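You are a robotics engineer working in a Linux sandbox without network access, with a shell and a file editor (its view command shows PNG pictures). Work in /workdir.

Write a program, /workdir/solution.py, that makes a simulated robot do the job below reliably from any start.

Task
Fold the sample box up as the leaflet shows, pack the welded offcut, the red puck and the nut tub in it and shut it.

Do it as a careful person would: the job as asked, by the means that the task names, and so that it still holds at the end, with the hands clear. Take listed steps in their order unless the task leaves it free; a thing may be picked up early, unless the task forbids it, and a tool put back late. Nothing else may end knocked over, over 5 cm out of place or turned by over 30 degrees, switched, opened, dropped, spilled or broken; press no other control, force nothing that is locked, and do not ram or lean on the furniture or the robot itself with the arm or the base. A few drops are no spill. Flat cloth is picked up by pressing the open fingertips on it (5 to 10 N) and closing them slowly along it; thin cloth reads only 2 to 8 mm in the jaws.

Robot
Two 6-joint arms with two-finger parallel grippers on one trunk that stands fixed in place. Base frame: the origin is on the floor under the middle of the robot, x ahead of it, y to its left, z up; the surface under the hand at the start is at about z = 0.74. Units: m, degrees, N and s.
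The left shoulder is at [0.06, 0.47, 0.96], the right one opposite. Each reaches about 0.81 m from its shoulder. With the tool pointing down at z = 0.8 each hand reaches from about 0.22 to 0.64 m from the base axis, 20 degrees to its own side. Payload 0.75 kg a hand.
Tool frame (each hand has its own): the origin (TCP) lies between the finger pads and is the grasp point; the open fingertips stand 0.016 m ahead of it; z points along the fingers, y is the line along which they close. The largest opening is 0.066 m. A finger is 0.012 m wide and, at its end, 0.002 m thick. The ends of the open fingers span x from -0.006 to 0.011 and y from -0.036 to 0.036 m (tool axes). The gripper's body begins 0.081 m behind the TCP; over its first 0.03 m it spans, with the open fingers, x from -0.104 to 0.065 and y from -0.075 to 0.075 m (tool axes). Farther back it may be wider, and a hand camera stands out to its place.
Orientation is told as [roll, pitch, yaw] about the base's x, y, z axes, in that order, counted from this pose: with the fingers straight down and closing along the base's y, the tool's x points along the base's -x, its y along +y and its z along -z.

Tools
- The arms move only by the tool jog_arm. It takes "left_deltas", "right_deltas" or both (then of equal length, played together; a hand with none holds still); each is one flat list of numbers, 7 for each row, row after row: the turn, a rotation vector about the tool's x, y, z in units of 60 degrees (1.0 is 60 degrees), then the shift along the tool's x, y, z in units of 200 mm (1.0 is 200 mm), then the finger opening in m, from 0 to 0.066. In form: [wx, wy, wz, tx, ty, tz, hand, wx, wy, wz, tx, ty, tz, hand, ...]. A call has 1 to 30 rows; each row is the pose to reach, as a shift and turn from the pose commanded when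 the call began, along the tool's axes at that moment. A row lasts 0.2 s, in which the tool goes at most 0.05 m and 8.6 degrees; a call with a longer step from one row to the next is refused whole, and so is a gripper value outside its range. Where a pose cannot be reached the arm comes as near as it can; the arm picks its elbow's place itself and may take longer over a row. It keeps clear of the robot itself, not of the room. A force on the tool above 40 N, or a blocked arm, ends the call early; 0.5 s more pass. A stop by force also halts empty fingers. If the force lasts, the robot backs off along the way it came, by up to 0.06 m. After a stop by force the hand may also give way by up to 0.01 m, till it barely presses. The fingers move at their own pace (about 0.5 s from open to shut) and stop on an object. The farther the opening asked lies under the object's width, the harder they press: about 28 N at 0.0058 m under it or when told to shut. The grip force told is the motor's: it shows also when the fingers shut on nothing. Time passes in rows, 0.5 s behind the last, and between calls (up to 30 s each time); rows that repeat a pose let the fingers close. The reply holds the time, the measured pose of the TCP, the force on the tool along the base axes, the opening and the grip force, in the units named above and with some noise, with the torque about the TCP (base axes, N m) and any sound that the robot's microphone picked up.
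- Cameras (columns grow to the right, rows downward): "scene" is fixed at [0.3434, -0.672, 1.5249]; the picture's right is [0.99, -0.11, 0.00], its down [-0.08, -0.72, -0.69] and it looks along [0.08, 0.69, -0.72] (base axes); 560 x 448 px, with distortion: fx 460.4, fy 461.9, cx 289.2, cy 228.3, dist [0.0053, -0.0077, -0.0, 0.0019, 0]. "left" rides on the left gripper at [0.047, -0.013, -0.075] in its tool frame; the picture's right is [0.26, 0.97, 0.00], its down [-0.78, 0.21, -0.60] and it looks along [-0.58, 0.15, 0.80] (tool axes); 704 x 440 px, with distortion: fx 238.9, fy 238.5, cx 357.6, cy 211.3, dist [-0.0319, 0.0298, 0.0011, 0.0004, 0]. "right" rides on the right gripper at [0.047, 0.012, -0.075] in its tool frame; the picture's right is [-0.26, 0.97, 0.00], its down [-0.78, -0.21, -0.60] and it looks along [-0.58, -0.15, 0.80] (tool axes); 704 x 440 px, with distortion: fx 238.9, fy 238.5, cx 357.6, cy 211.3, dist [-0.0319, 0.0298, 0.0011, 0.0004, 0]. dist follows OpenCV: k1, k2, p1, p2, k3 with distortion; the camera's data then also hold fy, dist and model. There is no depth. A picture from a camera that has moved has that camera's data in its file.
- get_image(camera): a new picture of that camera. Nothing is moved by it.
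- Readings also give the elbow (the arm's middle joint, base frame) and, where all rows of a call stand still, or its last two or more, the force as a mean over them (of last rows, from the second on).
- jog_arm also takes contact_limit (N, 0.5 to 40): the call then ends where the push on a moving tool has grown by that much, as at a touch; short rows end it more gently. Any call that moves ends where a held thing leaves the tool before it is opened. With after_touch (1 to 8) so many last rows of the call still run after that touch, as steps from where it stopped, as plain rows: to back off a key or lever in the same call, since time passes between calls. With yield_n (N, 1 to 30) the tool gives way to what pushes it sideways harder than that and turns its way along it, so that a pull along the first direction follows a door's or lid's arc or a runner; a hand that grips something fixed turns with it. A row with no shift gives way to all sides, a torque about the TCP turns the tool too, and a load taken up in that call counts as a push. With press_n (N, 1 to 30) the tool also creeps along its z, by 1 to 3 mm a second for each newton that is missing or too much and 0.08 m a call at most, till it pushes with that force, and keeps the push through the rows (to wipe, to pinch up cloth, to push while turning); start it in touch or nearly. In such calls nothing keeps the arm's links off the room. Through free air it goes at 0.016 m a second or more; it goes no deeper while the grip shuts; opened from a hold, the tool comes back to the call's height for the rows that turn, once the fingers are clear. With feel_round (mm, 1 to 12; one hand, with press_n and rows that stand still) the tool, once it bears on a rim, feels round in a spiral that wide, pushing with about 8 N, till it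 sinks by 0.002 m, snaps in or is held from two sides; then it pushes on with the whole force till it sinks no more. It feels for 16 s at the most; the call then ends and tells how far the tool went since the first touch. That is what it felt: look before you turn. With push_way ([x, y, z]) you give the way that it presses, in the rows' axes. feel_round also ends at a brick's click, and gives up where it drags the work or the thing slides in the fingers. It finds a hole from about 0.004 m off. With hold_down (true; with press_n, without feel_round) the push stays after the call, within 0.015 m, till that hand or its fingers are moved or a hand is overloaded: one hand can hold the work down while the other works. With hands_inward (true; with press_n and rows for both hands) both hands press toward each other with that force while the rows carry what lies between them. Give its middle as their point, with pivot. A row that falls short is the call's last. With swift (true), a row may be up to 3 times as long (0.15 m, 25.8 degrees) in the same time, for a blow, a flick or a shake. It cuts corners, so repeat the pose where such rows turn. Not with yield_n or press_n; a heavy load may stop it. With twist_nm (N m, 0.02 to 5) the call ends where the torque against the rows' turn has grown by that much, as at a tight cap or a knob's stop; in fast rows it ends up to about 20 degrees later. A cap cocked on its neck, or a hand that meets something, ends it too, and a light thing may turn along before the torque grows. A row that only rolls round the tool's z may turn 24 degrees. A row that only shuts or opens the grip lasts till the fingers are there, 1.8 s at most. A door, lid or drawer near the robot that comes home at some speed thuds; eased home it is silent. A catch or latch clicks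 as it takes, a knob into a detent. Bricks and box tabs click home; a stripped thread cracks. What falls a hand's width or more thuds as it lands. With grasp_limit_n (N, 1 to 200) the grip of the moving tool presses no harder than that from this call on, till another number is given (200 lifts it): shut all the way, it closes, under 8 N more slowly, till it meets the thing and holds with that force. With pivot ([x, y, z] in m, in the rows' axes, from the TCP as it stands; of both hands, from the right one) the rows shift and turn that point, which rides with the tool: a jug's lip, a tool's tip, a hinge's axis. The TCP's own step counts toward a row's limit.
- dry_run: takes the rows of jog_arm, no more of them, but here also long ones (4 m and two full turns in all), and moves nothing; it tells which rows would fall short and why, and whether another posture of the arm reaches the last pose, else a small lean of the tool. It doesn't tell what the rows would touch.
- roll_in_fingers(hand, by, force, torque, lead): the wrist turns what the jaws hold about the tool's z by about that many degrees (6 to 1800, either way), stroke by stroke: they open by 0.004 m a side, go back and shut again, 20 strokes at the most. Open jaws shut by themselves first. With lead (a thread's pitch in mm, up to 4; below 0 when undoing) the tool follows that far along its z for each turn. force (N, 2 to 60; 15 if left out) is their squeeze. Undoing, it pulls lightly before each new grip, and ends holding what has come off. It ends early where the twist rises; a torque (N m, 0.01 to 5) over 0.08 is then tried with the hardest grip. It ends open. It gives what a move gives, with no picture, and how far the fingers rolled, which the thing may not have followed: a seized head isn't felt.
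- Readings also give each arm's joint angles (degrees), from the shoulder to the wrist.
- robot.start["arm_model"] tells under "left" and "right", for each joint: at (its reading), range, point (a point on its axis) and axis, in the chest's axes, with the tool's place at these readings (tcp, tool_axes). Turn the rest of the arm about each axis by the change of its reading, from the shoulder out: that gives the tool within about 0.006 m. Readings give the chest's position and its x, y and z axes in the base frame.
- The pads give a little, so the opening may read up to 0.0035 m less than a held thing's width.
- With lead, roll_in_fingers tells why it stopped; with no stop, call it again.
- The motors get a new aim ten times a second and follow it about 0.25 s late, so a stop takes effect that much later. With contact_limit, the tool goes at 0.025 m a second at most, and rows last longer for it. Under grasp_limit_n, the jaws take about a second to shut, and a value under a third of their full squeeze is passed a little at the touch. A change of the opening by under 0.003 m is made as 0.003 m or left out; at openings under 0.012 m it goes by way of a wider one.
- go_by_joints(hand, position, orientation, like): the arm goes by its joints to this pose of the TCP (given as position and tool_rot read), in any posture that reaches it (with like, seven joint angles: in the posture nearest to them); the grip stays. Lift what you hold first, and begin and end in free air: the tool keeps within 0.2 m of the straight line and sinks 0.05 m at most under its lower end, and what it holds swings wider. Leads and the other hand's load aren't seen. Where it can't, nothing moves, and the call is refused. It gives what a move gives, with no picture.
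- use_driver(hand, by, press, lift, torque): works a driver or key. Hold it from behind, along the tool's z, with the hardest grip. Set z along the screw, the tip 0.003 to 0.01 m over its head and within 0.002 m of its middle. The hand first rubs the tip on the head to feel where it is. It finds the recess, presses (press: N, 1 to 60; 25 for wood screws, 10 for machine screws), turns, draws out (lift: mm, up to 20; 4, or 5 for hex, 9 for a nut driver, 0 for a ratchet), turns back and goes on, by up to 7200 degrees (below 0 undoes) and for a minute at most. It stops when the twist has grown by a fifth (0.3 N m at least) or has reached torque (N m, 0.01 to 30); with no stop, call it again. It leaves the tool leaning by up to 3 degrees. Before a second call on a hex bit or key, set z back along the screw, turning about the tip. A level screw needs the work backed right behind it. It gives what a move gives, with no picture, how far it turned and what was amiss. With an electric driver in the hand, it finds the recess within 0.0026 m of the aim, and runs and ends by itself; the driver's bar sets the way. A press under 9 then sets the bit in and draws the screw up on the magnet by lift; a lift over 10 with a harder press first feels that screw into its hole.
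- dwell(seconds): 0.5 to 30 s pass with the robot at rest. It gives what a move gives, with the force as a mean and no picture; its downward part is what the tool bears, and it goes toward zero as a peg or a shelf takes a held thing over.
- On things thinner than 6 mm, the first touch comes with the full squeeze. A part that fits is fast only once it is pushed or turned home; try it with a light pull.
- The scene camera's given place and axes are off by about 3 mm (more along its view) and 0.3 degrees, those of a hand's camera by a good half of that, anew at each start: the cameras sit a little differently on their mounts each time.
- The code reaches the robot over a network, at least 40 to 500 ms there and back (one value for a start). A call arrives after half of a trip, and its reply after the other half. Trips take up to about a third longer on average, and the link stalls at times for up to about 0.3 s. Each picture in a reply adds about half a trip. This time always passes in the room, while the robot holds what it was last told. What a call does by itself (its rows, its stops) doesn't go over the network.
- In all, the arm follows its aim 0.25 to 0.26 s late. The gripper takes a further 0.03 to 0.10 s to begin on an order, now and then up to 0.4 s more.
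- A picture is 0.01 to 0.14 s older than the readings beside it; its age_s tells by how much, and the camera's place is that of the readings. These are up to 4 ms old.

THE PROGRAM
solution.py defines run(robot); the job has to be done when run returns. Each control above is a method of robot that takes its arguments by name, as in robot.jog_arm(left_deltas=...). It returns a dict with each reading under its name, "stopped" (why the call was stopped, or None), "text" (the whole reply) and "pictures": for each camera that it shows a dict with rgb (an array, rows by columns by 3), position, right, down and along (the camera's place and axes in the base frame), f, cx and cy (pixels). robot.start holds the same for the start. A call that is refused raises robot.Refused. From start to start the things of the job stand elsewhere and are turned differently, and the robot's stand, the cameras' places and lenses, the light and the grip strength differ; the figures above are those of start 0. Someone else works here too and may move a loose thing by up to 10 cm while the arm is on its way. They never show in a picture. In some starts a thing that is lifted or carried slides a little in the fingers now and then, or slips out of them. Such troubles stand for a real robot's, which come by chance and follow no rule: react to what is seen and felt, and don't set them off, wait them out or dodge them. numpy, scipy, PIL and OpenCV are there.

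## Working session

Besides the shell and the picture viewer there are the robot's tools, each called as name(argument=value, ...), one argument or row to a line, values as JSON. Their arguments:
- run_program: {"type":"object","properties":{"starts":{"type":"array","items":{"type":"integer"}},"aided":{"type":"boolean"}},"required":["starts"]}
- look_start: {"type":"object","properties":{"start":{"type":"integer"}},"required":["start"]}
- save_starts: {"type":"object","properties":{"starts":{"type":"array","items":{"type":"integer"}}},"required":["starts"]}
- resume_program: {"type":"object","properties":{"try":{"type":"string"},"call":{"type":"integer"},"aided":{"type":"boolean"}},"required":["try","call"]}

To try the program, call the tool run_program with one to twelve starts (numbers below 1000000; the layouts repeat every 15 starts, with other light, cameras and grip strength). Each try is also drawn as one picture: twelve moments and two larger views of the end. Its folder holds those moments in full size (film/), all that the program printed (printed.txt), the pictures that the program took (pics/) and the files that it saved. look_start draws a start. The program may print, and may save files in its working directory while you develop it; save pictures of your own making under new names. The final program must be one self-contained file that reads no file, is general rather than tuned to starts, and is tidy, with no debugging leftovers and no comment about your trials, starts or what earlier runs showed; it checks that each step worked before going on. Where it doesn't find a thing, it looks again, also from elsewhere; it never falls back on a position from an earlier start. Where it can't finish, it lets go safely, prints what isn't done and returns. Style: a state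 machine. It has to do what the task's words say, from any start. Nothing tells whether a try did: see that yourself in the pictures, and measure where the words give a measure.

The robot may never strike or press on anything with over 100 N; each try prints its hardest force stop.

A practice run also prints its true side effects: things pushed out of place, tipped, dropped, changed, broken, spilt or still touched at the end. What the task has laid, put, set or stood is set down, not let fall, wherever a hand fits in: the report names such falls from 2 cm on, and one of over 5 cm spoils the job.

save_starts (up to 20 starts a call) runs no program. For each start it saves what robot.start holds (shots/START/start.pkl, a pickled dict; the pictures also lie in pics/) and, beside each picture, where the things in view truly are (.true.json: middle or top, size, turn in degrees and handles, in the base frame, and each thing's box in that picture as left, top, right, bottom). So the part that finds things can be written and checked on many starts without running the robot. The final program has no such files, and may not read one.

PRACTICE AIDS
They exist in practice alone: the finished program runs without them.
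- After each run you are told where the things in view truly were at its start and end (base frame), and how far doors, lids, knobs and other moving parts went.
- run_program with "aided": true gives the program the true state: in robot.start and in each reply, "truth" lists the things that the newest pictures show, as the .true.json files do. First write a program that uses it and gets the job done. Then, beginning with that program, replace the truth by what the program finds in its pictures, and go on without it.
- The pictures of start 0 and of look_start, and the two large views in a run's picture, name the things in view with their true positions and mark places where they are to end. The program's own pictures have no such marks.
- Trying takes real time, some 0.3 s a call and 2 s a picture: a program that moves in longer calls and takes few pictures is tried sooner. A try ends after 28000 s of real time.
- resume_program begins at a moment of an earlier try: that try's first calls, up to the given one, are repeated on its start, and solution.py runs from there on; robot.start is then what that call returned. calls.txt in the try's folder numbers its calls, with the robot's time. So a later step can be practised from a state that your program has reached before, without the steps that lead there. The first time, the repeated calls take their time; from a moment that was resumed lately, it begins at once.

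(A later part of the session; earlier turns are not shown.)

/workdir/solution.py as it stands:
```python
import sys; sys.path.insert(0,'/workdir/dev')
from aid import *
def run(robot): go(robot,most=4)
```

```bash
cd /workdir; ls; cat w.sh; wc -l dev/core.py dev/sight.py dev/steps.py dev/lid.py dev/job.py; cat dev/build.py
```

```text
dev
f.sh
fallback1.py
p.sh
pics
r.sh
runs
shots
solution.py
start0
v
w.sh
#!/bin/bash
# write a dev solution.py: ./w.sh "args of go after robot"
cat > /workdir/solution.py <<X
import sys; sys.path.insert(0,'/workdir/dev')
from aid import *
def run(robot): go(robot,$1)
X
   869 dev/core.py
   286 dev/sight.py
   672 dev/steps.py
   261 dev/lid.py
   261 dev/job.py
  2349 total
"""concatenate the modules into the self-contained solution.py (dev lines stripped)"""
import re,sys
HEAD='''"""Folds the roll-end sample box as its leaflet shows, packs the offcut, the puck and the nut tub, and shuts the lid.

The box is tracked as a hinged model that is fitted to the cameras' pictures, together with the errors of the
arms' readings. `Job`, at the end of the file, is the state machine.
"""
'''
out=HEAD
for m in ('core','sight','steps','lid','job'):
    lines=[l for l in open(f'/workdir/dev/{m}.py').read().split('\n') if not l.rstrip().endswith('# dev') and not re.match(r'from (core|sight|steps|lid) import \*',l)]
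    out+='\n'.join(lines).strip('\n')+'\n\n\n'
out=out.rstrip('\n')+'\n'
compile(out,'solution.py','exec')
open(sys.argv[1] if len(sys.argv)>1 else '/workdir/solution.py','w').write(out)
print(len(out.split('\n')),'lines')
```

```bash
cd /workdir/dev; python3 build.py; cd ..; python3 -m pyflakes solution.py 2>&1 | head; grep -n "open(\|pickle\|truth\|# dev\|sys\.\|print(" solution.py | head -30; cat dev/job.py
```

```text
2311 lines
python3.13: No module named pyflakes
2086:                print(f'{state}: {trouble}')
2139:        print(f'Not done: {self.interrupted.replace("_", " ")}, and what follows it.')
2306:        print('The box is folded, packed and shut.')
from lid import *

# ---------------------------------------------------------------- the job

# Where each step has the box lie (x, y, heading) when its lid points to the left; else they are mirrored.
HOMES = {'far side': (405, -45, 28), 'near side': (416, -29, -13), 'far ear': (400, 0, 12), 'front': (410, -20, -15),
         'roll': (415, 12, 8), 'back ears': (410, 0, 0), 'flap': (405, -40, 25), 'back': (410, -25, -8), 'lid': (410, -20, -22)}
# Where the offcut goes in the box, and the two places for the round things.
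OFFCUT_SEAT, ROUND_SEATS = (-43, -8), ((6, 23), (46, -7))
# Hands' places (x, y to their own side, z) and backward pitches from which the table is looked over.
LOOKOUTS = (((290, 170, 1090), (5, -18)), ((320, 300, 1060), (5, -18)), ((340, 115, 1010), (0, -22)))
MOST_SETBACKS = 6


class Job(Packer):
    """The state machine. Each state does what is still missing of its part and returns the next state."""

    def __init__(self, robot):
        super().__init__(robot)
        self.near = self.far = 0       # the sides of the box toward the robot and away from it
        self.creased = set()           # the creases that have been broken
        self.interrupted = None        # the state to go back to after a recovery

    def run(self):
        state = 'survey'
        while state:
            self.enter(state)  # dev
            try:
                following = getattr(self, state)()
                self.setbacks *= state == 'recover'
            except Trouble as trouble:
                print(f'{state}: {trouble}')
                self.setbacks += 1
                if state != 'recover':
                    self.interrupted = state
                following = 'recover' if self.setbacks <= MOST_SETBACKS else 'give_up'
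            state = following

    def home(self, step):
        x, y, angle = HOMES[step]
        return vec(x, y, angle) if self.near < 0 else vec(x, -y, 180 - angle)

    # ---- looking round

    def overview(self, place, pitches):
        views = []
        for pitch in pitches:
            self.travel({hand: Aim(vec(*place) * [1, np.sign(SHOULDER[hand][1]), 1], rot(Y * pitch) @ FINGERS_DOWN, OPEN) for hand in HANDS})
            views += [self.view(hand) for hand in HANDS]
        self.park(*HANDS)
        return [self.view('scene')] + views

    def find_everything(self):
        """Look the table over, from more places if need be, until the box and all items are found."""
        views, box_found, missing = [], False, self.items
        for place, pitches in LOOKOUTS:
            views += self.overview(place, pitches)
            box_found = box_found or self.find_box(views[-5:])
            if box_found:
                self.table = self.table or Table(views)
                missing = self.find_items(views, missing)
                if not missing:
                    break
        if not box_found:
            raise Trouble('the box is not to be seen')
        self.take_stock()
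        self.report_items()  # dev
        return views, missing

    def survey(self):
        self.find_everything()
        self.near = -1 if cos(self.belief.x[5]) > 0 else 1
        self.far = -self.near
        self.report('survey', None, True)  # dev
        return 'clear_table'

    def recover(self):
        self.withdraw()
        if self.table:
            self.belief.doubt(5)
            self.find_creases(self.find_everything()[0][:5])
            self.report('recovered', None, True)  # dev
        return self.interrupted

    def give_up(self):
        with contextlib.suppress(Trouble):
            self.withdraw()
        print(f'Not done: {self.interrupted.replace("_", " ")}, and what follows it.')

    # ---- making room

    def work_area(self):
        """Points of the card at all places where the blank is going to lie."""
        points = []
        for place in [*self.slide_path(self.home('far side')), *map(self.home, HOMES)]:
            with self.imagining(place):
                points.append(self.card_points()[::2])
        return np.concatenate(points)

    def move_aside(self, item, area):
        """Set an item down on the nearest spot that is well out of the way and within easy reach."""
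        self.take_stock(but=item)
        start = self.whereabouts(item)
        spots = [spot for spot in block(range(300, 620, 20), range(-460, 461, 20), [TABLE])
                 if min(stretch(hand, spot, FINGERS_DOWN) for hand in HANDS) < 560 and np.linalg.norm(spot - start[:3]) > 40]
        for spot in sorted(spots, key=lambda spot: np.linalg.norm(spot - start[:3])):
            goal = vec(*spot, start[3])
            if self.table.is_free(spot, 45) and gap_between(item.spheres(goal), area) > 28 and gap_between(item.spheres(goal), self.surroundings) > 35:
                options = self.with_routes(item, self.plan_transfer(item, goal, range(0, 360, 45)))
                if options and options[0][0] > 6:
                    self.transfer(item, self.choose(options, f'move the {item.name}'))
                    break
        self.take_stock()

    def clear_table(self):
        area = self.work_area()
        for item in self.items:
            if item.pose is not None and gap_between(item.spheres(item.pose), area) < 10:
                self.move_aside(item, area)
        return 'raise_handle'

    # ---- folding

    def raise_handle(self):
        """Fold an ear up, by which the flat blank can be moved."""
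        if not self.handles():
            ears = [(end, side) for side in (self.near, self.far) for end in ('front ear', 'back ear')]
            options = [(room, cost + 40 * rank, ear) for rank, ear in enumerate(ears) for room, cost, _ in self.plan_straddle(ear)]
            self.straddle(self.choose(options, 'fold an ear'), 140, 60, None)
        return 'raise_sides'

    def crease(self, name, angle, home):
        if name not in self.creased and self.angle(name) < 20:
            self.bend(name, angle + 3 * min(self.setbacks, 3), home)
        self.creased.add(name)

    def fold_up(self, name, goal, enough, home):
        """Fold a broken crease until it stays; if it does not come up, it will be broken again."""
        if self.angle(name) < enough:
            self.creased.discard(name)
            self.straddle(name, goal, enough, home)
            self.creased.add(name)

    def raise_sides(self):
        for side, home in ((self.far, self.home('far side')), (self.near, self.home('near side'))):
            wall = 'side', side
            if self.angle(wall) >= 64:
                continue
            if not any(wall not in chain(handle) for handle in self.handles()):
                self.straddle(('front ear', -side), 140, 60, home)
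            self.crease(wall, 51, home)
            self.crease(('wing', side), 53, home)
            for ear in (('front ear', side), ('back ear', side)):
                if self.angle(ear) > 25:
                    self.fold_up(wall, 90, 38, home)
                    self.turn_ear(ear, -45, home)
            self.fold_up(wall, 150, 67, home)
        return 'fold_front_ears'

    def fold_ear(self, ear, end, enough, home):
        for _ in range(3):
            if self.angle(ear) >= enough:
                return
            self.turn_ear(ear, end, home)
        if self.angle(ear) < enough:
            raise Trouble(f'the {kind(ear)} does not stay in')

    def fold_front_ears(self):
        self.fold_ear(('front ear', self.near), 150, 62, self.home('near side'))
        self.fold_ear(('front ear', self.far), 150, 62, self.home('far ear'))
        self.clicks = 0
        return 'roll_front_wall'

    def roll_front_wall(self):
        if self.clicks < 2:
            self.crease('front', 52, self.home('front'))
            self.roll_front(self.near, self.home('roll'))
        return 'fold_back_ears'

    def fold_back_ears(self):
        for side in (self.near, self.far):
            self.fold_ear(('back ear', side), 180, 72, self.home('back ears'))
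        return 'fold_lid_flaps'

    def fold_lid_flaps(self):
        for name, goal, enough, home in ((('wing', self.near), 176, 86, 'back ears'), (('wing', self.far), 176, 86, 'flap'), ('flap', 96, 48, 'flap')):
            self.crease(name, 45 if name == 'flap' else 53, self.home(home))
            self.fold_up(name, goal, enough, self.home(home))
        return 'raise_back_wall'

    def raise_back_wall(self):
        if self.angle('back') < 14:
            self.bend('back', 60, self.home('back'))
        if self.angle('back') < 33:
            self.raise_back(self.prepare(self.plan_lid, self.home('lid'), 'raise the back wall'))
        return 'pack'

    # ---- packing and shutting

    def seatings(self):
        """The ways to arrange the items in the box that leave those in it where they are."""
        for mirror, order in itertools.product((1, -1), (1, -1)):
            seats = [vec(x * mirror, y, CARD, 0) for x, y in (OFFCUT_SEAT, *ROUND_SEATS[::order])]
            yield sum(np.linalg.norm((item.seat - seat)[:2]) for item, seat in zip(self.items, seats) if item.seat is not None), seats

    def is_packed(self, item):
        if item.seat is None:
            return False
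        points = posed(np.concatenate(item.solids), item.seat)
        return abs(points[:, 0]).max() < 76 and -41 < points[:, 1].min() and points[:, 1].max() < 51

    def plan_seat_item(self, item, seat):
        self.take_stock(but=item)
        return ranked(self.plan_transfer(item, self.in_box(seat), (0, 180, 15, -15, 165, 195) if item.round else (0, 180)))

    def plan_packing(self):
        """The arrangements of the items; one that needs an item to be set down on the way has next to no room."""
        least = min(misfit for misfit, _ in self.seatings())
        for misfit, seats in self.seatings():
            if misfit <= least + 1:
                bests = [(self.plan_seat_item(item, seat) or [(1, 50)])[0] for item, seat in zip(self.items, seats)
                         if not self.is_packed(item) and self.whereabouts(item) is not None]
                self.take_stock()
                yield min((best[0] for best in bests), default=30), sum(best[1] for best in bests) / 3, seats

    def pack_item(self, item, seat):
        if not self.with_routes(item, self.plan_seat_item(item, seat)):
            self.move_aside(item, self.card_points())
        self.transfer(item, self.choose(self.with_routes(item, self.plan_seat_item(item, seat)), f'pack the {item.name}'))
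        self.take_stock()
        self.report_items()  # dev
        if not self.is_packed(item):
            raise Trouble(f'the {item.name} does not lie well')

    def pack(self):
        if not all(map(self.is_packed, self.items)):
            seats = self.prepare(self.plan_packing, self.home('lid'), 'pack the box')
            for item, seat in zip(self.items, seats):
                if self.whereabouts(item) is None:
                    raise Trouble(f'the {item.name} is not to be seen')
                if not self.is_packed(item):
                    self.pack_item(item, seat)
        return 'shut'

    def is_shut(self):
        return self.angle('back') > 80 and self.angle('back') + self.angle('lid') > 173

    def shut(self):
        if not self.is_shut():
            self.shut_lid(*self.prepare(self.plan_lid, self.home('lid'), 'shut the lid'))
        self.park(*HANDS)
        self.call('dwell', seconds=3)
        found = self.find_box(self.overview(*LOOKOUTS[0]))
        self.report('final', None, True)  # dev
        if not (found and self.is_shut()):
            raise Trouble('the lid has not stayed shut')
        print('The box is folded, packed and shut.')


def run(robot):
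    Job(robot).run()
```

run_program(
  starts=[84,85,86,87,88,89,90,91,92,93,94,95],
)

```text
start 84: the program ran to its end; ended at 1177 s after 656 calls; force stops 0; side effects: none; picture: runs/084_start84/film.png
truly, at the start (base frame, m): sample box middle [0.453, 0.092, 0.741], turned -162.0 degrees; welded offcut middle [0.422, -0.229, 0.751], turned -126.0 degrees; sample box inside top [0.454, 0.091, 0.743], turned -162.0 degrees; red puck middle [0.487, -0.407, 0.75], turned -43.0 degrees; nut tub middle [0.321, 0.301, 0.753], turned 2.0 degrees; sample box front wall middle [0.429, 0.166, 0.741], turned to -0.0 degrees (shut 90.0, open 0.0); sample box wall top middle [0.422, 0.187, 0.741], turned to -0.0 degrees (shut 90.0, open 0.0); sample box right front ear middle [0.331, 0.135, 0.741], turned to -0.0 degrees (shut 90.0, open 0.0); sample box inner wall middle [0.415, 0.208, 0.741], turned to 0.0 degrees (shut 90.0, open 0.0); sample box right side middle [0.356, 0.06, 0.741], turned to 0.0 degrees (shut 90.0, open 0.0); sample box left front ear middle [0.526, 0.199, 0.741], turned to 0.0 degrees (shut 90.0, open 0.0); sample box back wall middle [0.478, 0.019, 0.741], turned to -0.0 degrees (shut 90.0, open 0.0); sample box right back ear middle [0.38, -0.013, 0.741], turned to 0.0 degrees (shut 90.0, open 0.0); sample box left side middle [0.551, 0.125, 0.741], turned to 0.0 degrees (shut 90.0, open 0.0); sample box right lid wing middle [0.413, -0.082, 0.741], turned to 0.0 degrees (shut 90.0, open 0.0); sample box left back ear middle [0.574, 0.051, 0.741], turned to 0.0 degrees (shut 90.0, open 0.0)
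truly, at the end (base frame, m): sample box inside top [0.41, 0.019, 0.743], turned -157.0 degrees; sample box wall top middle [0.387, 0.072, 0.779], turned to 82.0 degrees (shut 90.0, open 0.0); sample box front wall middle [0.386, 0.075, 0.76], turned to 89.2 degrees (shut 90.0, open 0.0); sample box inner wall middle [0.389, 0.068, 0.761], turned to 97.0 degrees (shut 90.0, open 0.0); sample box lid flap middle [0.391, 0.064, 0.759], turned to 82.6 degrees (shut 90.0, open 0.0); sample box back wall middle [0.432, -0.035, 0.76], turned to 86.4 degrees (shut 90.0, open 0.0); sample box right lid wing middle [0.338, -0.016, 0.762], turned to 89.6 degrees (shut 90.0, open 0.0); sample box right side middle [0.332, -0.012, 0.76], turned to 89.6 degrees (shut 90.0, open 0.0); sample box lid middle [0.412, 0.013, 0.776], turned to 96.3 degrees (shut 90.0, open 0.0); sample box left side middle [0.487, 0.053, 0.76], turned to 89.7 degrees (shut 90.0, open 0.0)
truly, parts that move: sample box front wall turns from 90 (shut) to 0 (open) degrees: -0 at the start, -0 to 91 on the way, 89.2 at the end; sample box wall top turns from 90 (shut) to 0 (open) degrees: -0 at the start, -1 to 98.3 on the way, 82 at the end; sample box right front ear turns from 90 (shut) to 0 (open) degrees: -0 at the start, -44.5 to 149.9 on the way, 89.5 at the end; sample box inner wall turns from 90 (shut) to 0 (open) degrees: 0 at the start, -1 to 109.8 on the way, 97 at the end; sample box right side turns from 90 (shut) to 0 (open) degrees: 0 at the start, -0.2 to 139.4 on the way, 89.6 at the end; sample box left front ear turns from 90 (shut) to 0 (open) degrees: 0 at the start, -0.3 to 157 on the way, 89.5 at the end; sample box back wall turns from 90 (shut) to 0 (open) degrees: -0 at the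 start, -8.5 to 90.9 on the way, 86.4 at the end; sample box right back ear turns from 90 (shut) to 0 (open) degrees: 0 at the start, -10.4 to 172 on the way, 89.2 at the end
The box is folded, packed and shut.

start 85: the program ran to its end; ended at 1289 s after 685 calls; force stops 2, the hardest at 40 N; side effects: none; picture: runs/084_start85/film.png
truly, at the start (base frame, m): sample box middle [0.404, 0.152, 0.741], turned -160.0 degrees; welded offcut middle [0.351, -0.224, 0.751], turned 65.0 degrees; sample box inside top [0.405, 0.151, 0.743], turned -160.0 degrees; red puck middle [0.477, -0.282, 0.75], turned 1.0 degrees; nut tub middle [0.42, 0.345, 0.753], turned 13.0 degrees; sample box front wall middle [0.378, 0.226, 0.741], turned to -0.0 degrees (shut 90.0, open 0.0); sample box right lid wing middle [0.368, -0.023, 0.741], turned to 0.0 degrees (shut 90.0, open 0.0); sample box wall top middle [0.371, 0.246, 0.741], turned to -0.0 degrees (shut 90.0, open 0.0); sample box right side middle [0.307, 0.118, 0.741], turned to 0.0 degrees (shut 90.0, open 0.0); sample box inner wall middle [0.364, 0.266, 0.741], turned to 0.0 degrees (shut 90.0, open 0.0); sample box right front ear middle [0.281, 0.192, 0.741], turned to -0.0 degrees (shut 90.0, open 0.0); sample box back wall middle [0.43, 0.079, 0.741], turned to -0.0 degrees (shut 90.0, open 0.0); sample box left side middle [0.501, 0.187, 0.741], turned to 0.0 degrees (shut 90.0, open 0.0); sample box right back ear middle [0.334, 0.046, 0.741], turned to 0.0 degrees (shut 90.0, open 0.0); sample box left front ear middle [0.474, 0.26, 0.741], turned to 0.0 degrees (shut 90.0, open 0.0); sample box lid flap middle [0.477, -0.054, 0.741], turned to 0.0 degrees (shut 90.0, open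 0.0)
truly, at the end (base frame, m): sample box inside top [0.409, 0.016, 0.743], turned -158.0 degrees; sample box wall top middle [0.387, 0.07, 0.779], turned to 82.5 degrees (shut 90.0, open 0.0); sample box front wall middle [0.386, 0.073, 0.76], turned to 89.2 degrees (shut 90.0, open 0.0); sample box inner wall middle [0.389, 0.066, 0.761], turned to 96.3 degrees (shut 90.0, open 0.0); sample box lid flap middle [0.391, 0.062, 0.759], turned to 82.6 degrees (shut 90.0, open 0.0); sample box back wall middle [0.431, -0.038, 0.76], turned to 86.3 degrees (shut 90.0, open 0.0); sample box right lid wing middle [0.336, -0.017, 0.762], turned to 89.2 degrees (shut 90.0, open 0.0); sample box right side middle [0.33, -0.014, 0.76], turned to 89.7 degrees (shut 90.0, open 0.0); sample box lid middle [0.411, 0.011, 0.776], turned to 96.5 degrees (shut 90.0, open 0.0); sample box left side middle [0.486, 0.049, 0.76], turned to 89.7 degrees (shut 90.0, open 0.0)
truly, parts that move: sample box front wall turns from 90 (shut) to 0 (open) degrees: -0 at the start, -0 to 91.1 on the way, 89.2 at the end; sample box right lid wing turns from 90 (shut) to 0 (open) degrees: 0 at the start, 0 to 172 on the way, 89.2 at the end; sample box wall top turns from 90 (shut) to 0 (open) degrees: -0 at the start, -1.3 to 98.4 on the way, 82.5 at the end; sample box right side turns from 90 (shut) to 0 (open) degrees: 0 at the start, -0.5 to 142 on the way, 89.7 at the end; sample box inner wall turns from 90 (shut) to 0 (open) degrees: 0 at the start, -1.2 to 108.2 on the way, 96.3 at the end; sample box right front ear turns from 90 (shut) to 0 (open) degrees: -0 at the start, -53.5 to 151.6 on the way, 89.4 at the end; sample box back wall turns from 90 (shut) to 0 (open) degrees: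 -0 at the start, -8.2 to 90.9 on the way, 86.3 at the end; sample box left side turns from 90 (shut) to 0 (open) degrees: 0 at the start, 0 to 135.8 on the way, 89.7 at the end
The box is folded, packed and shut.

start 86: the program ran to its end; ended at 1203 s after 684 calls; force stops 2, the hardest at 40 N; side effects: none; picture: runs/084_start86/film.png
truly, at the start (base frame, m): sample box middle [0.406, -0.003, 0.741], turned -168.0 degrees; welded offcut middle [0.278, -0.22, 0.751], turned 113.0 degrees; sample box inside top [0.407, -0.005, 0.743], turned -168.0 degrees; red puck middle [0.441, -0.344, 0.75], turned -112.0 degrees; nut tub middle [0.282, 0.275, 0.753], turned 23.0 degrees; sample box right lid wing middle [0.347, -0.171, 0.741], turned to 0.0 degrees (shut 90.0, open 0.0); sample box lid middle [0.437, -0.15, 0.741], turned to -0.0 degrees (shut 90.0, open 0.0); sample box lid flap middle [0.451, -0.217, 0.741], turned to 0.0 degrees (shut 90.0, open 0.0); sample box right back ear middle [0.322, -0.099, 0.741], turned to 0.0 degrees (shut 90.0, open 0.0); sample box back wall middle [0.422, -0.079, 0.741], turned to -0.0 degrees (shut 90.0, open 0.0); sample box left lid wing middle [0.529, -0.134, 0.741], turned to 0.0 degrees (shut 90.0, open 0.0); sample box front wall middle [0.391, 0.073, 0.741], turned to -0.0 degrees (shut 90.0, open 0.0); sample box wall top middle [0.386, 0.095, 0.741], turned to -0.0 degrees (shut 90.0, open 0.0); sample box right front ear middle [0.29, 0.053, 0.741], turned to -0.0 degrees (shut 90.0, open 0.0); sample box inner wall middle [0.382, 0.116, 0.741], turned to 0.0 degrees (shut 90.0, open 0.0); sample box right side middle [0.306, -0.024, 0.741], turned to 0.0 degrees (shut 90.0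, open 0.0)
truly, at the end (base frame, m): sample box inside top [0.415, 0.026, 0.743], turned -157.0 degrees; sample box wall top middle [0.393, 0.08, 0.779], turned to 82.6 degrees (shut 90.0, open 0.0); sample box front wall middle [0.392, 0.083, 0.76], turned to 89.2 degrees (shut 90.0, open 0.0); sample box inner wall middle [0.395, 0.076, 0.761], turned to 96.3 degrees (shut 90.0, open 0.0); sample box lid flap middle [0.396, 0.072, 0.759], turned to 82.7 degrees (shut 90.0, open 0.0); sample box back wall middle [0.438, -0.028, 0.76], turned to 86.3 degrees (shut 90.0, open 0.0); sample box right lid wing middle [0.343, -0.008, 0.762], turned to 88.9 degrees (shut 90.0, open 0.0); sample box lid middle [0.418, 0.021, 0.776], turned to 96.4 degrees (shut 90.0, open 0.0); sample box left side middle [0.492, 0.06, 0.76], turned to 89.7 degrees (shut 90.0, open 0.0); sample box right side middle [0.337, -0.005, 0.76], turned to 89.6 degrees (shut 90.0, open 0.0)
truly, parts that move: sample box right lid wing turns from 90 (shut) to 0 (open) degrees: 0 at the start, 0 to 172 on the way, 88.9 at the end; sample box lid turns from 90 (shut) to 0 (open) degrees: -0 at the start, -3.1 to 96.4 on the way, 96.4 at the end; sample box lid flap turns from 90 (shut) to 0 (open) degrees: 0 at the start, 0 to 105.6 on the way, 82.7 at the end; sample box right back ear turns from 90 (shut) to 0 (open) degrees: 0 at the start, -13.4 to 172 on the way, 89.2 at the end; sample box back wall turns from 90 (shut) to 0 (open) degrees: -0 at the start, -8.5 to 90.9 on the way, 86.3 at the end; sample box left lid wing turns from 90 (shut) to 0 (open) degrees: 0 at the start, 0 to 172 on the way, 91.7 at the end; sample box front wall turns from 90 (shut) to 0 (open) degrees: -0 at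 the start, -0 to 91.6 on the way, 89.2 at the end; sample box wall top turns from 90 (shut) to 0 (open) degrees: -0 at the start, -0.5 to 98.4 on the way, 82.6 at the end
The box is folded, packed and shut.

start 87: the program ran to its end; ended at 1270 s after 695 calls; force stops 0; side effects: none; picture: runs/084_start87/film.png
truly, at the start (base frame, m): sample box middle [0.411, 0.074, 0.741], turned -138.0 degrees; welded offcut middle [0.362, -0.333, 0.751], turned -20.0 degrees; sample box inside top [0.412, 0.073, 0.743], turned -138.0 degrees; red puck middle [0.411, -0.239, 0.75], turned 31.0 degrees; nut tub middle [0.333, 0.288, 0.753], turned 63.0 degrees; sample box front wall middle [0.359, 0.132, 0.741], turned to -0.0 degrees (shut 90.0, open 0.0); sample box wall top middle [0.344, 0.148, 0.741], turned to -0.0 degrees (shut 90.0, open 0.0); sample box inner wall middle [0.33, 0.164, 0.741], turned to 0.0 degrees (shut 90.0, open 0.0); sample box left front ear middle [0.434, 0.201, 0.741], turned to 0.0 degrees (shut 90.0, open 0.0); sample box left side middle [0.487, 0.143, 0.741], turned to 0.0 degrees (shut 90.0, open 0.0); sample box right front ear middle [0.283, 0.063, 0.741], turned to -0.0 degrees (shut 90.0, open 0.0); sample box back wall middle [0.464, 0.017, 0.741], turned to -0.0 degrees (shut 90.0, open 0.0); sample box right side middle [0.335, 0.005, 0.741], turned to 0.0 degrees (shut 90.0, open 0.0); sample box left back ear middle [0.539, 0.086, 0.741], turned to 0.0 degrees (shut 90.0, open 0.0); sample box right back ear middle [0.388, -0.052, 0.741], turned to 0.0 degrees (shut 90.0, open 0.0); sample box right lid wing middle [0.446, -0.101, 0.741], turned to 0.0 degrees (shut 90.0, open 0.0)
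truly, at the end (base frame, m): sample box inside top [0.418, 0.015, 0.743], turned -157.0 degrees; sample box wall top middle [0.396, 0.068, 0.779], turned to 82.3 degrees (shut 90.0, open 0.0); sample box front wall middle [0.395, 0.071, 0.76], turned to 89.2 degrees (shut 90.0, open 0.0); sample box inner wall middle [0.397, 0.064, 0.761], turned to 96.5 degrees (shut 90.0, open 0.0); sample box lid flap middle [0.399, 0.06, 0.759], turned to 82.6 degrees (shut 90.0, open 0.0); sample box right lid wing middle [0.346, -0.02, 0.762], turned to 89.3 degrees (shut 90.0, open 0.0); sample box back wall middle [0.441, -0.039, 0.76], turned to 86.3 degrees (shut 90.0, open 0.0); sample box right side middle [0.34, -0.016, 0.76], turned to 89.7 degrees (shut 90.0, open 0.0); sample box lid middle [0.42, 0.009, 0.776], turned to 96.4 degrees (shut 90.0, open 0.0); sample box left side middle [0.495, 0.049, 0.76], turned to 89.7 degrees (shut 90.0, open 0.0)
truly, parts that move: sample box front wall turns from 90 (shut) to 0 (open) degrees: -0 at the start, -0 to 91.1 on the way, 89.2 at the end; sample box wall top turns from 90 (shut) to 0 (open) degrees: -0 at the start, -0.8 to 98.8 on the way, 82.3 at the end; sample box inner wall turns from 90 (shut) to 0 (open) degrees: 0 at the start, -0.7 to 108.9 on the way, 96.5 at the end; sample box left front ear turns from 90 (shut) to 0 (open) degrees: 0 at the start, -0.7 to 156.6 on the way, 89.5 at the end; sample box left side turns from 90 (shut) to 0 (open) degrees: 0 at the start, 0 to 134.4 on the way, 89.7 at the end; sample box right front ear turns from 90 (shut) to 0 (open) degrees: -0 at the start, -45 to 149.4 on the way, 89.4 at the end; sample box back wall turns from 90 (shut) to 0 (open) degrees: -0 at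 the start, -9.3 to 90.9 on the way, 86.3 at the end; sample box right side turns from 90 (shut) to 0 (open) degrees: 0 at the start, -1.6 to 136.6 on the way, 89.7 at the end
The box is folded, packed and shut.

start 88: the program ran to its end; ended at 1322 s after 655 calls; force stops 1, the hardest at 40 N; side effects: none; picture: runs/084_start88/film.png
truly, at the start (base frame, m): sample box middle [0.418, -0.005, 0.741], turned -11.0 degrees; welded offcut middle [0.452, -0.307, 0.751], turned 140.0 degrees; sample box inside top [0.418, -0.004, 0.743], turned -11.0 degrees; red puck middle [0.405, -0.23, 0.75], turned -86.0 degrees; nut tub middle [0.454, 0.294, 0.753], turned -41.0 degrees; sample box inner wall middle [0.394, -0.124, 0.741], turned to 0.0 degrees (shut 90.0, open 0.0); sample box wall top middle [0.398, -0.103, 0.741], turned to -0.0 degrees (shut 90.0, open 0.0); sample box front wall middle [0.402, -0.081, 0.741], turned to -0.0 degrees (shut 90.0, open 0.0); sample box left front ear middle [0.302, -0.062, 0.741], turned to 0.0 degrees (shut 90.0, open 0.0); sample box right front ear middle [0.503, -0.102, 0.741], turned to -0.0 degrees (shut 90.0, open 0.0); sample box left side middle [0.317, 0.015, 0.741], turned to 0.0 degrees (shut 90.0, open 0.0); sample box left back ear middle [0.333, 0.09, 0.741], turned to 0.0 degrees (shut 90.0, open 0.0); sample box left lid wing middle [0.357, 0.163, 0.741], turned to 0.0 degrees (shut 90.0, open 0.0); sample box back wall middle [0.433, 0.071, 0.741], turned to -0.0 degrees (shut 90.0, open 0.0); sample box right side middle [0.518, -0.026, 0.741], turned to 0.0 degrees (shut 90.0, open 0.0); sample box lid middle [0.448, 0.142, 0.741], turned to -0.0 degrees (shut 90.0,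 open 0.0)
truly, at the end (base frame, m): sample box inside top [0.413, -0.017, 0.743], turned -22.0 degrees; sample box wall top middle [0.391, -0.071, 0.779], turned to 81.9 degrees (shut 90.0, open 0.0); sample box front wall middle [0.39, -0.074, 0.76], turned to 89.2 degrees (shut 90.0, open 0.0); sample box inner wall middle [0.392, -0.067, 0.761], turned to 96.9 degrees (shut 90.0, open 0.0); sample box lid flap middle [0.394, -0.063, 0.759], turned to 82.8 degrees (shut 90.0, open 0.0); sample box left back ear middle [0.375, 0.056, 0.76], turned to 89.5 degrees (shut 90.0, open 0.0); sample box back wall middle [0.435, 0.037, 0.76], turned to 86.4 degrees (shut 90.0, open 0.0); sample box left lid wing middle [0.34, 0.016, 0.762], turned to 89.3 degrees (shut 90.0, open 0.0); sample box lid middle [0.415, -0.012, 0.776], turned to 96.3 degrees (shut 90.0, open 0.0); sample box left side middle [0.334, 0.013, 0.76], turned to 90.0 degrees (shut 90.0, open 0.0); sample box right side middle [0.49, -0.051, 0.76], turned to 89.7 degrees (shut 90.0, open 0.0); scrap tray middle [0.395, -0.67, 0.754], turned -90.0 degrees
truly, parts that move: sample box inner wall turns from 90 (shut) to 0 (open) degrees: 0 at the start, -1 to 108.8 on the way, 96.9 at the end; sample box wall top turns from 90 (shut) to 0 (open) degrees: -0 at the start, -1.1 to 98.7 on the way, 81.9 at the end; sample box front wall turns from 90 (shut) to 0 (open) degrees: -0 at the start, -0 to 91.8 on the way, 89.2 at the end; sample box left front ear turns from 90 (shut) to 0 (open) degrees: 0 at the start, -44.3 to 147.9 on the way, 89.5 at the end; sample box right front ear turns from 90 (shut) to 0 (open) degrees: -0 at the start, -3 to 156.8 on the way, 89.5 at the end; sample box left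 side turns from 90 (shut) to 0 (open) degrees: 0 at the start, -0.6 to 142.2 on the way, 90 at the end; sample box left back ear turns from 90 (shut) to 0 (open) degrees: 0 at the start, -16.6 to 172 on the way, 89.5 at the end; sample box left lid wing turns from 90 (shut) to 0 (open) degrees: 0 at the start, 0 to 172 on the way, 89.3 at the end
The box is folded, packed and shut.

start 89: the program ran to its end; ended at 1284 s after 655 calls; force stops 0; side effects: none; picture: runs/084_start89/film.png
truly, at the start (base frame, m): sample box middle [0.405, -0.04, 0.741], turned -19.0 degrees; welded offcut middle [0.337, -0.244, 0.751], turned 103.0 degrees; sample box inside top [0.406, -0.039, 0.743], turned -19.0 degrees; red puck middle [0.446, -0.245, 0.75], turned 137.0 degrees; nut tub middle [0.442, 0.289, 0.753], turned -36.0 degrees; sample box right front ear middle [0.476, -0.149, 0.741], turned to -0.0 degrees (shut 90.0, open 0.0); sample box inner wall middle [0.365, -0.155, 0.741], turned to 0.0 degrees (shut 90.0, open 0.0); sample box left back ear middle [0.334, 0.066, 0.741], turned to 0.0 degrees (shut 90.0, open 0.0); sample box left lid wing middle [0.368, 0.134, 0.741], turned to 0.0 degrees (shut 90.0, open 0.0); sample box wall top middle [0.372, -0.134, 0.741], turned to -0.0 degrees (shut 90.0, open 0.0); sample box front wall middle [0.379, -0.114, 0.741], turned to -0.0 degrees (shut 90.0, open 0.0); sample box left side middle [0.308, -0.006, 0.741], turned to 0.0 degrees (shut 90.0, open 0.0); sample box back wall middle [0.431, 0.033, 0.741], turned to -0.0 degrees (shut 90.0, open 0.0); sample box lid middle [0.455, 0.101, 0.741], turned to -0.0 degrees (shut 90.0, open 0.0); sample box lid flap middle [0.478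, 0.165, 0.741], turned to 0.0 degrees (shut 90.0, open 0.0); sample box right side middle [0.502, -0.075, 0.741], turned to 0.0 degrees (shut 90.0, open 0.0)
truly, at the end (base frame, m): sample box inside top [0.413, -0.023, 0.743], turned -22.0 degrees; sample box wall top middle [0.392, -0.077, 0.779], turned to 83.0 degrees (shut 90.0, open 0.0); sample box front wall middle [0.39, -0.08, 0.76], turned to 89.2 degrees (shut 90.0, open 0.0); sample box inner wall middle [0.393, -0.073, 0.761], turned to 95.9 degrees (shut 90.0, open 0.0); sample box lid flap middle [0.395, -0.069, 0.759], turned to 84.0 degrees (shut 90.0, open 0.0); sample box left back ear middle [0.375, 0.05, 0.76], turned to 89.2 degrees (shut 90.0, open 0.0); sample box lid middle [0.415, -0.019, 0.776], turned to 95.4 degrees (shut 90.0, open 0.0); sample box back wall middle [0.435, 0.031, 0.76], turned to 87.4 degrees (shut 90.0, open 0.0); sample box left lid wing middle [0.341, 0.009, 0.762], turned to 89.7 degrees (shut 90.0, open 0.0); sample box right side middle [0.491, -0.057, 0.76], turned to 89.6 degrees (shut 90.0, open 0.0); sample box left side middle [0.335, 0.007, 0.76], turned to 89.5 degrees (shut 90.0, open 0.0); scrap tray middle [0.395, -0.67, 0.754], turned -90.0 degrees
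truly, parts that move: sample box right front ear turns from 90 (shut) to 0 (open) degrees: -0 at the start, -1.6 to 156.4 on the way, 89.4 at the end; sample box inner wall turns from 90 (shut) to 0 (open) degrees: 0 at the start, -1 to 109.5 on the way, 95.9 at the end; sample box left back ear turns from 90 (shut) to 0 (open) degrees: 0 at the start, -14.9 to 172 on the way, 89.2 at the end; sample box left lid wing turns from 90 (shut) to 0 (open) degrees: 0 at the start, 0 to 172 on the way, 89.7 at the end; sample box wall top turns from 90 (shut) to 0 (open) degrees: -0 at the start, -0.7 to 98.1 on the way, 83 at the end; sample box front wall turns from 90 (shut) to 0 (open) degrees: -0 at the start, -0 to 91.7 on the way, 89.2 at the end; sample box left side turns from 90 (shut) to 0 (open) degrees: 0 at the start, -1.8 to 141.5 on the way, 89.5 at the end; sample box back wall turns from 90 (shut) to 0 (open) degrees: -0 at the start, -9.4 to 90.9 on the way, 87.4 at the end
The box is folded, packed and shut.

start 90: the program ran to its end; ended at 1231 s after 693 calls; force stops 0; side effects: none; picture: runs/084_start90/film.png
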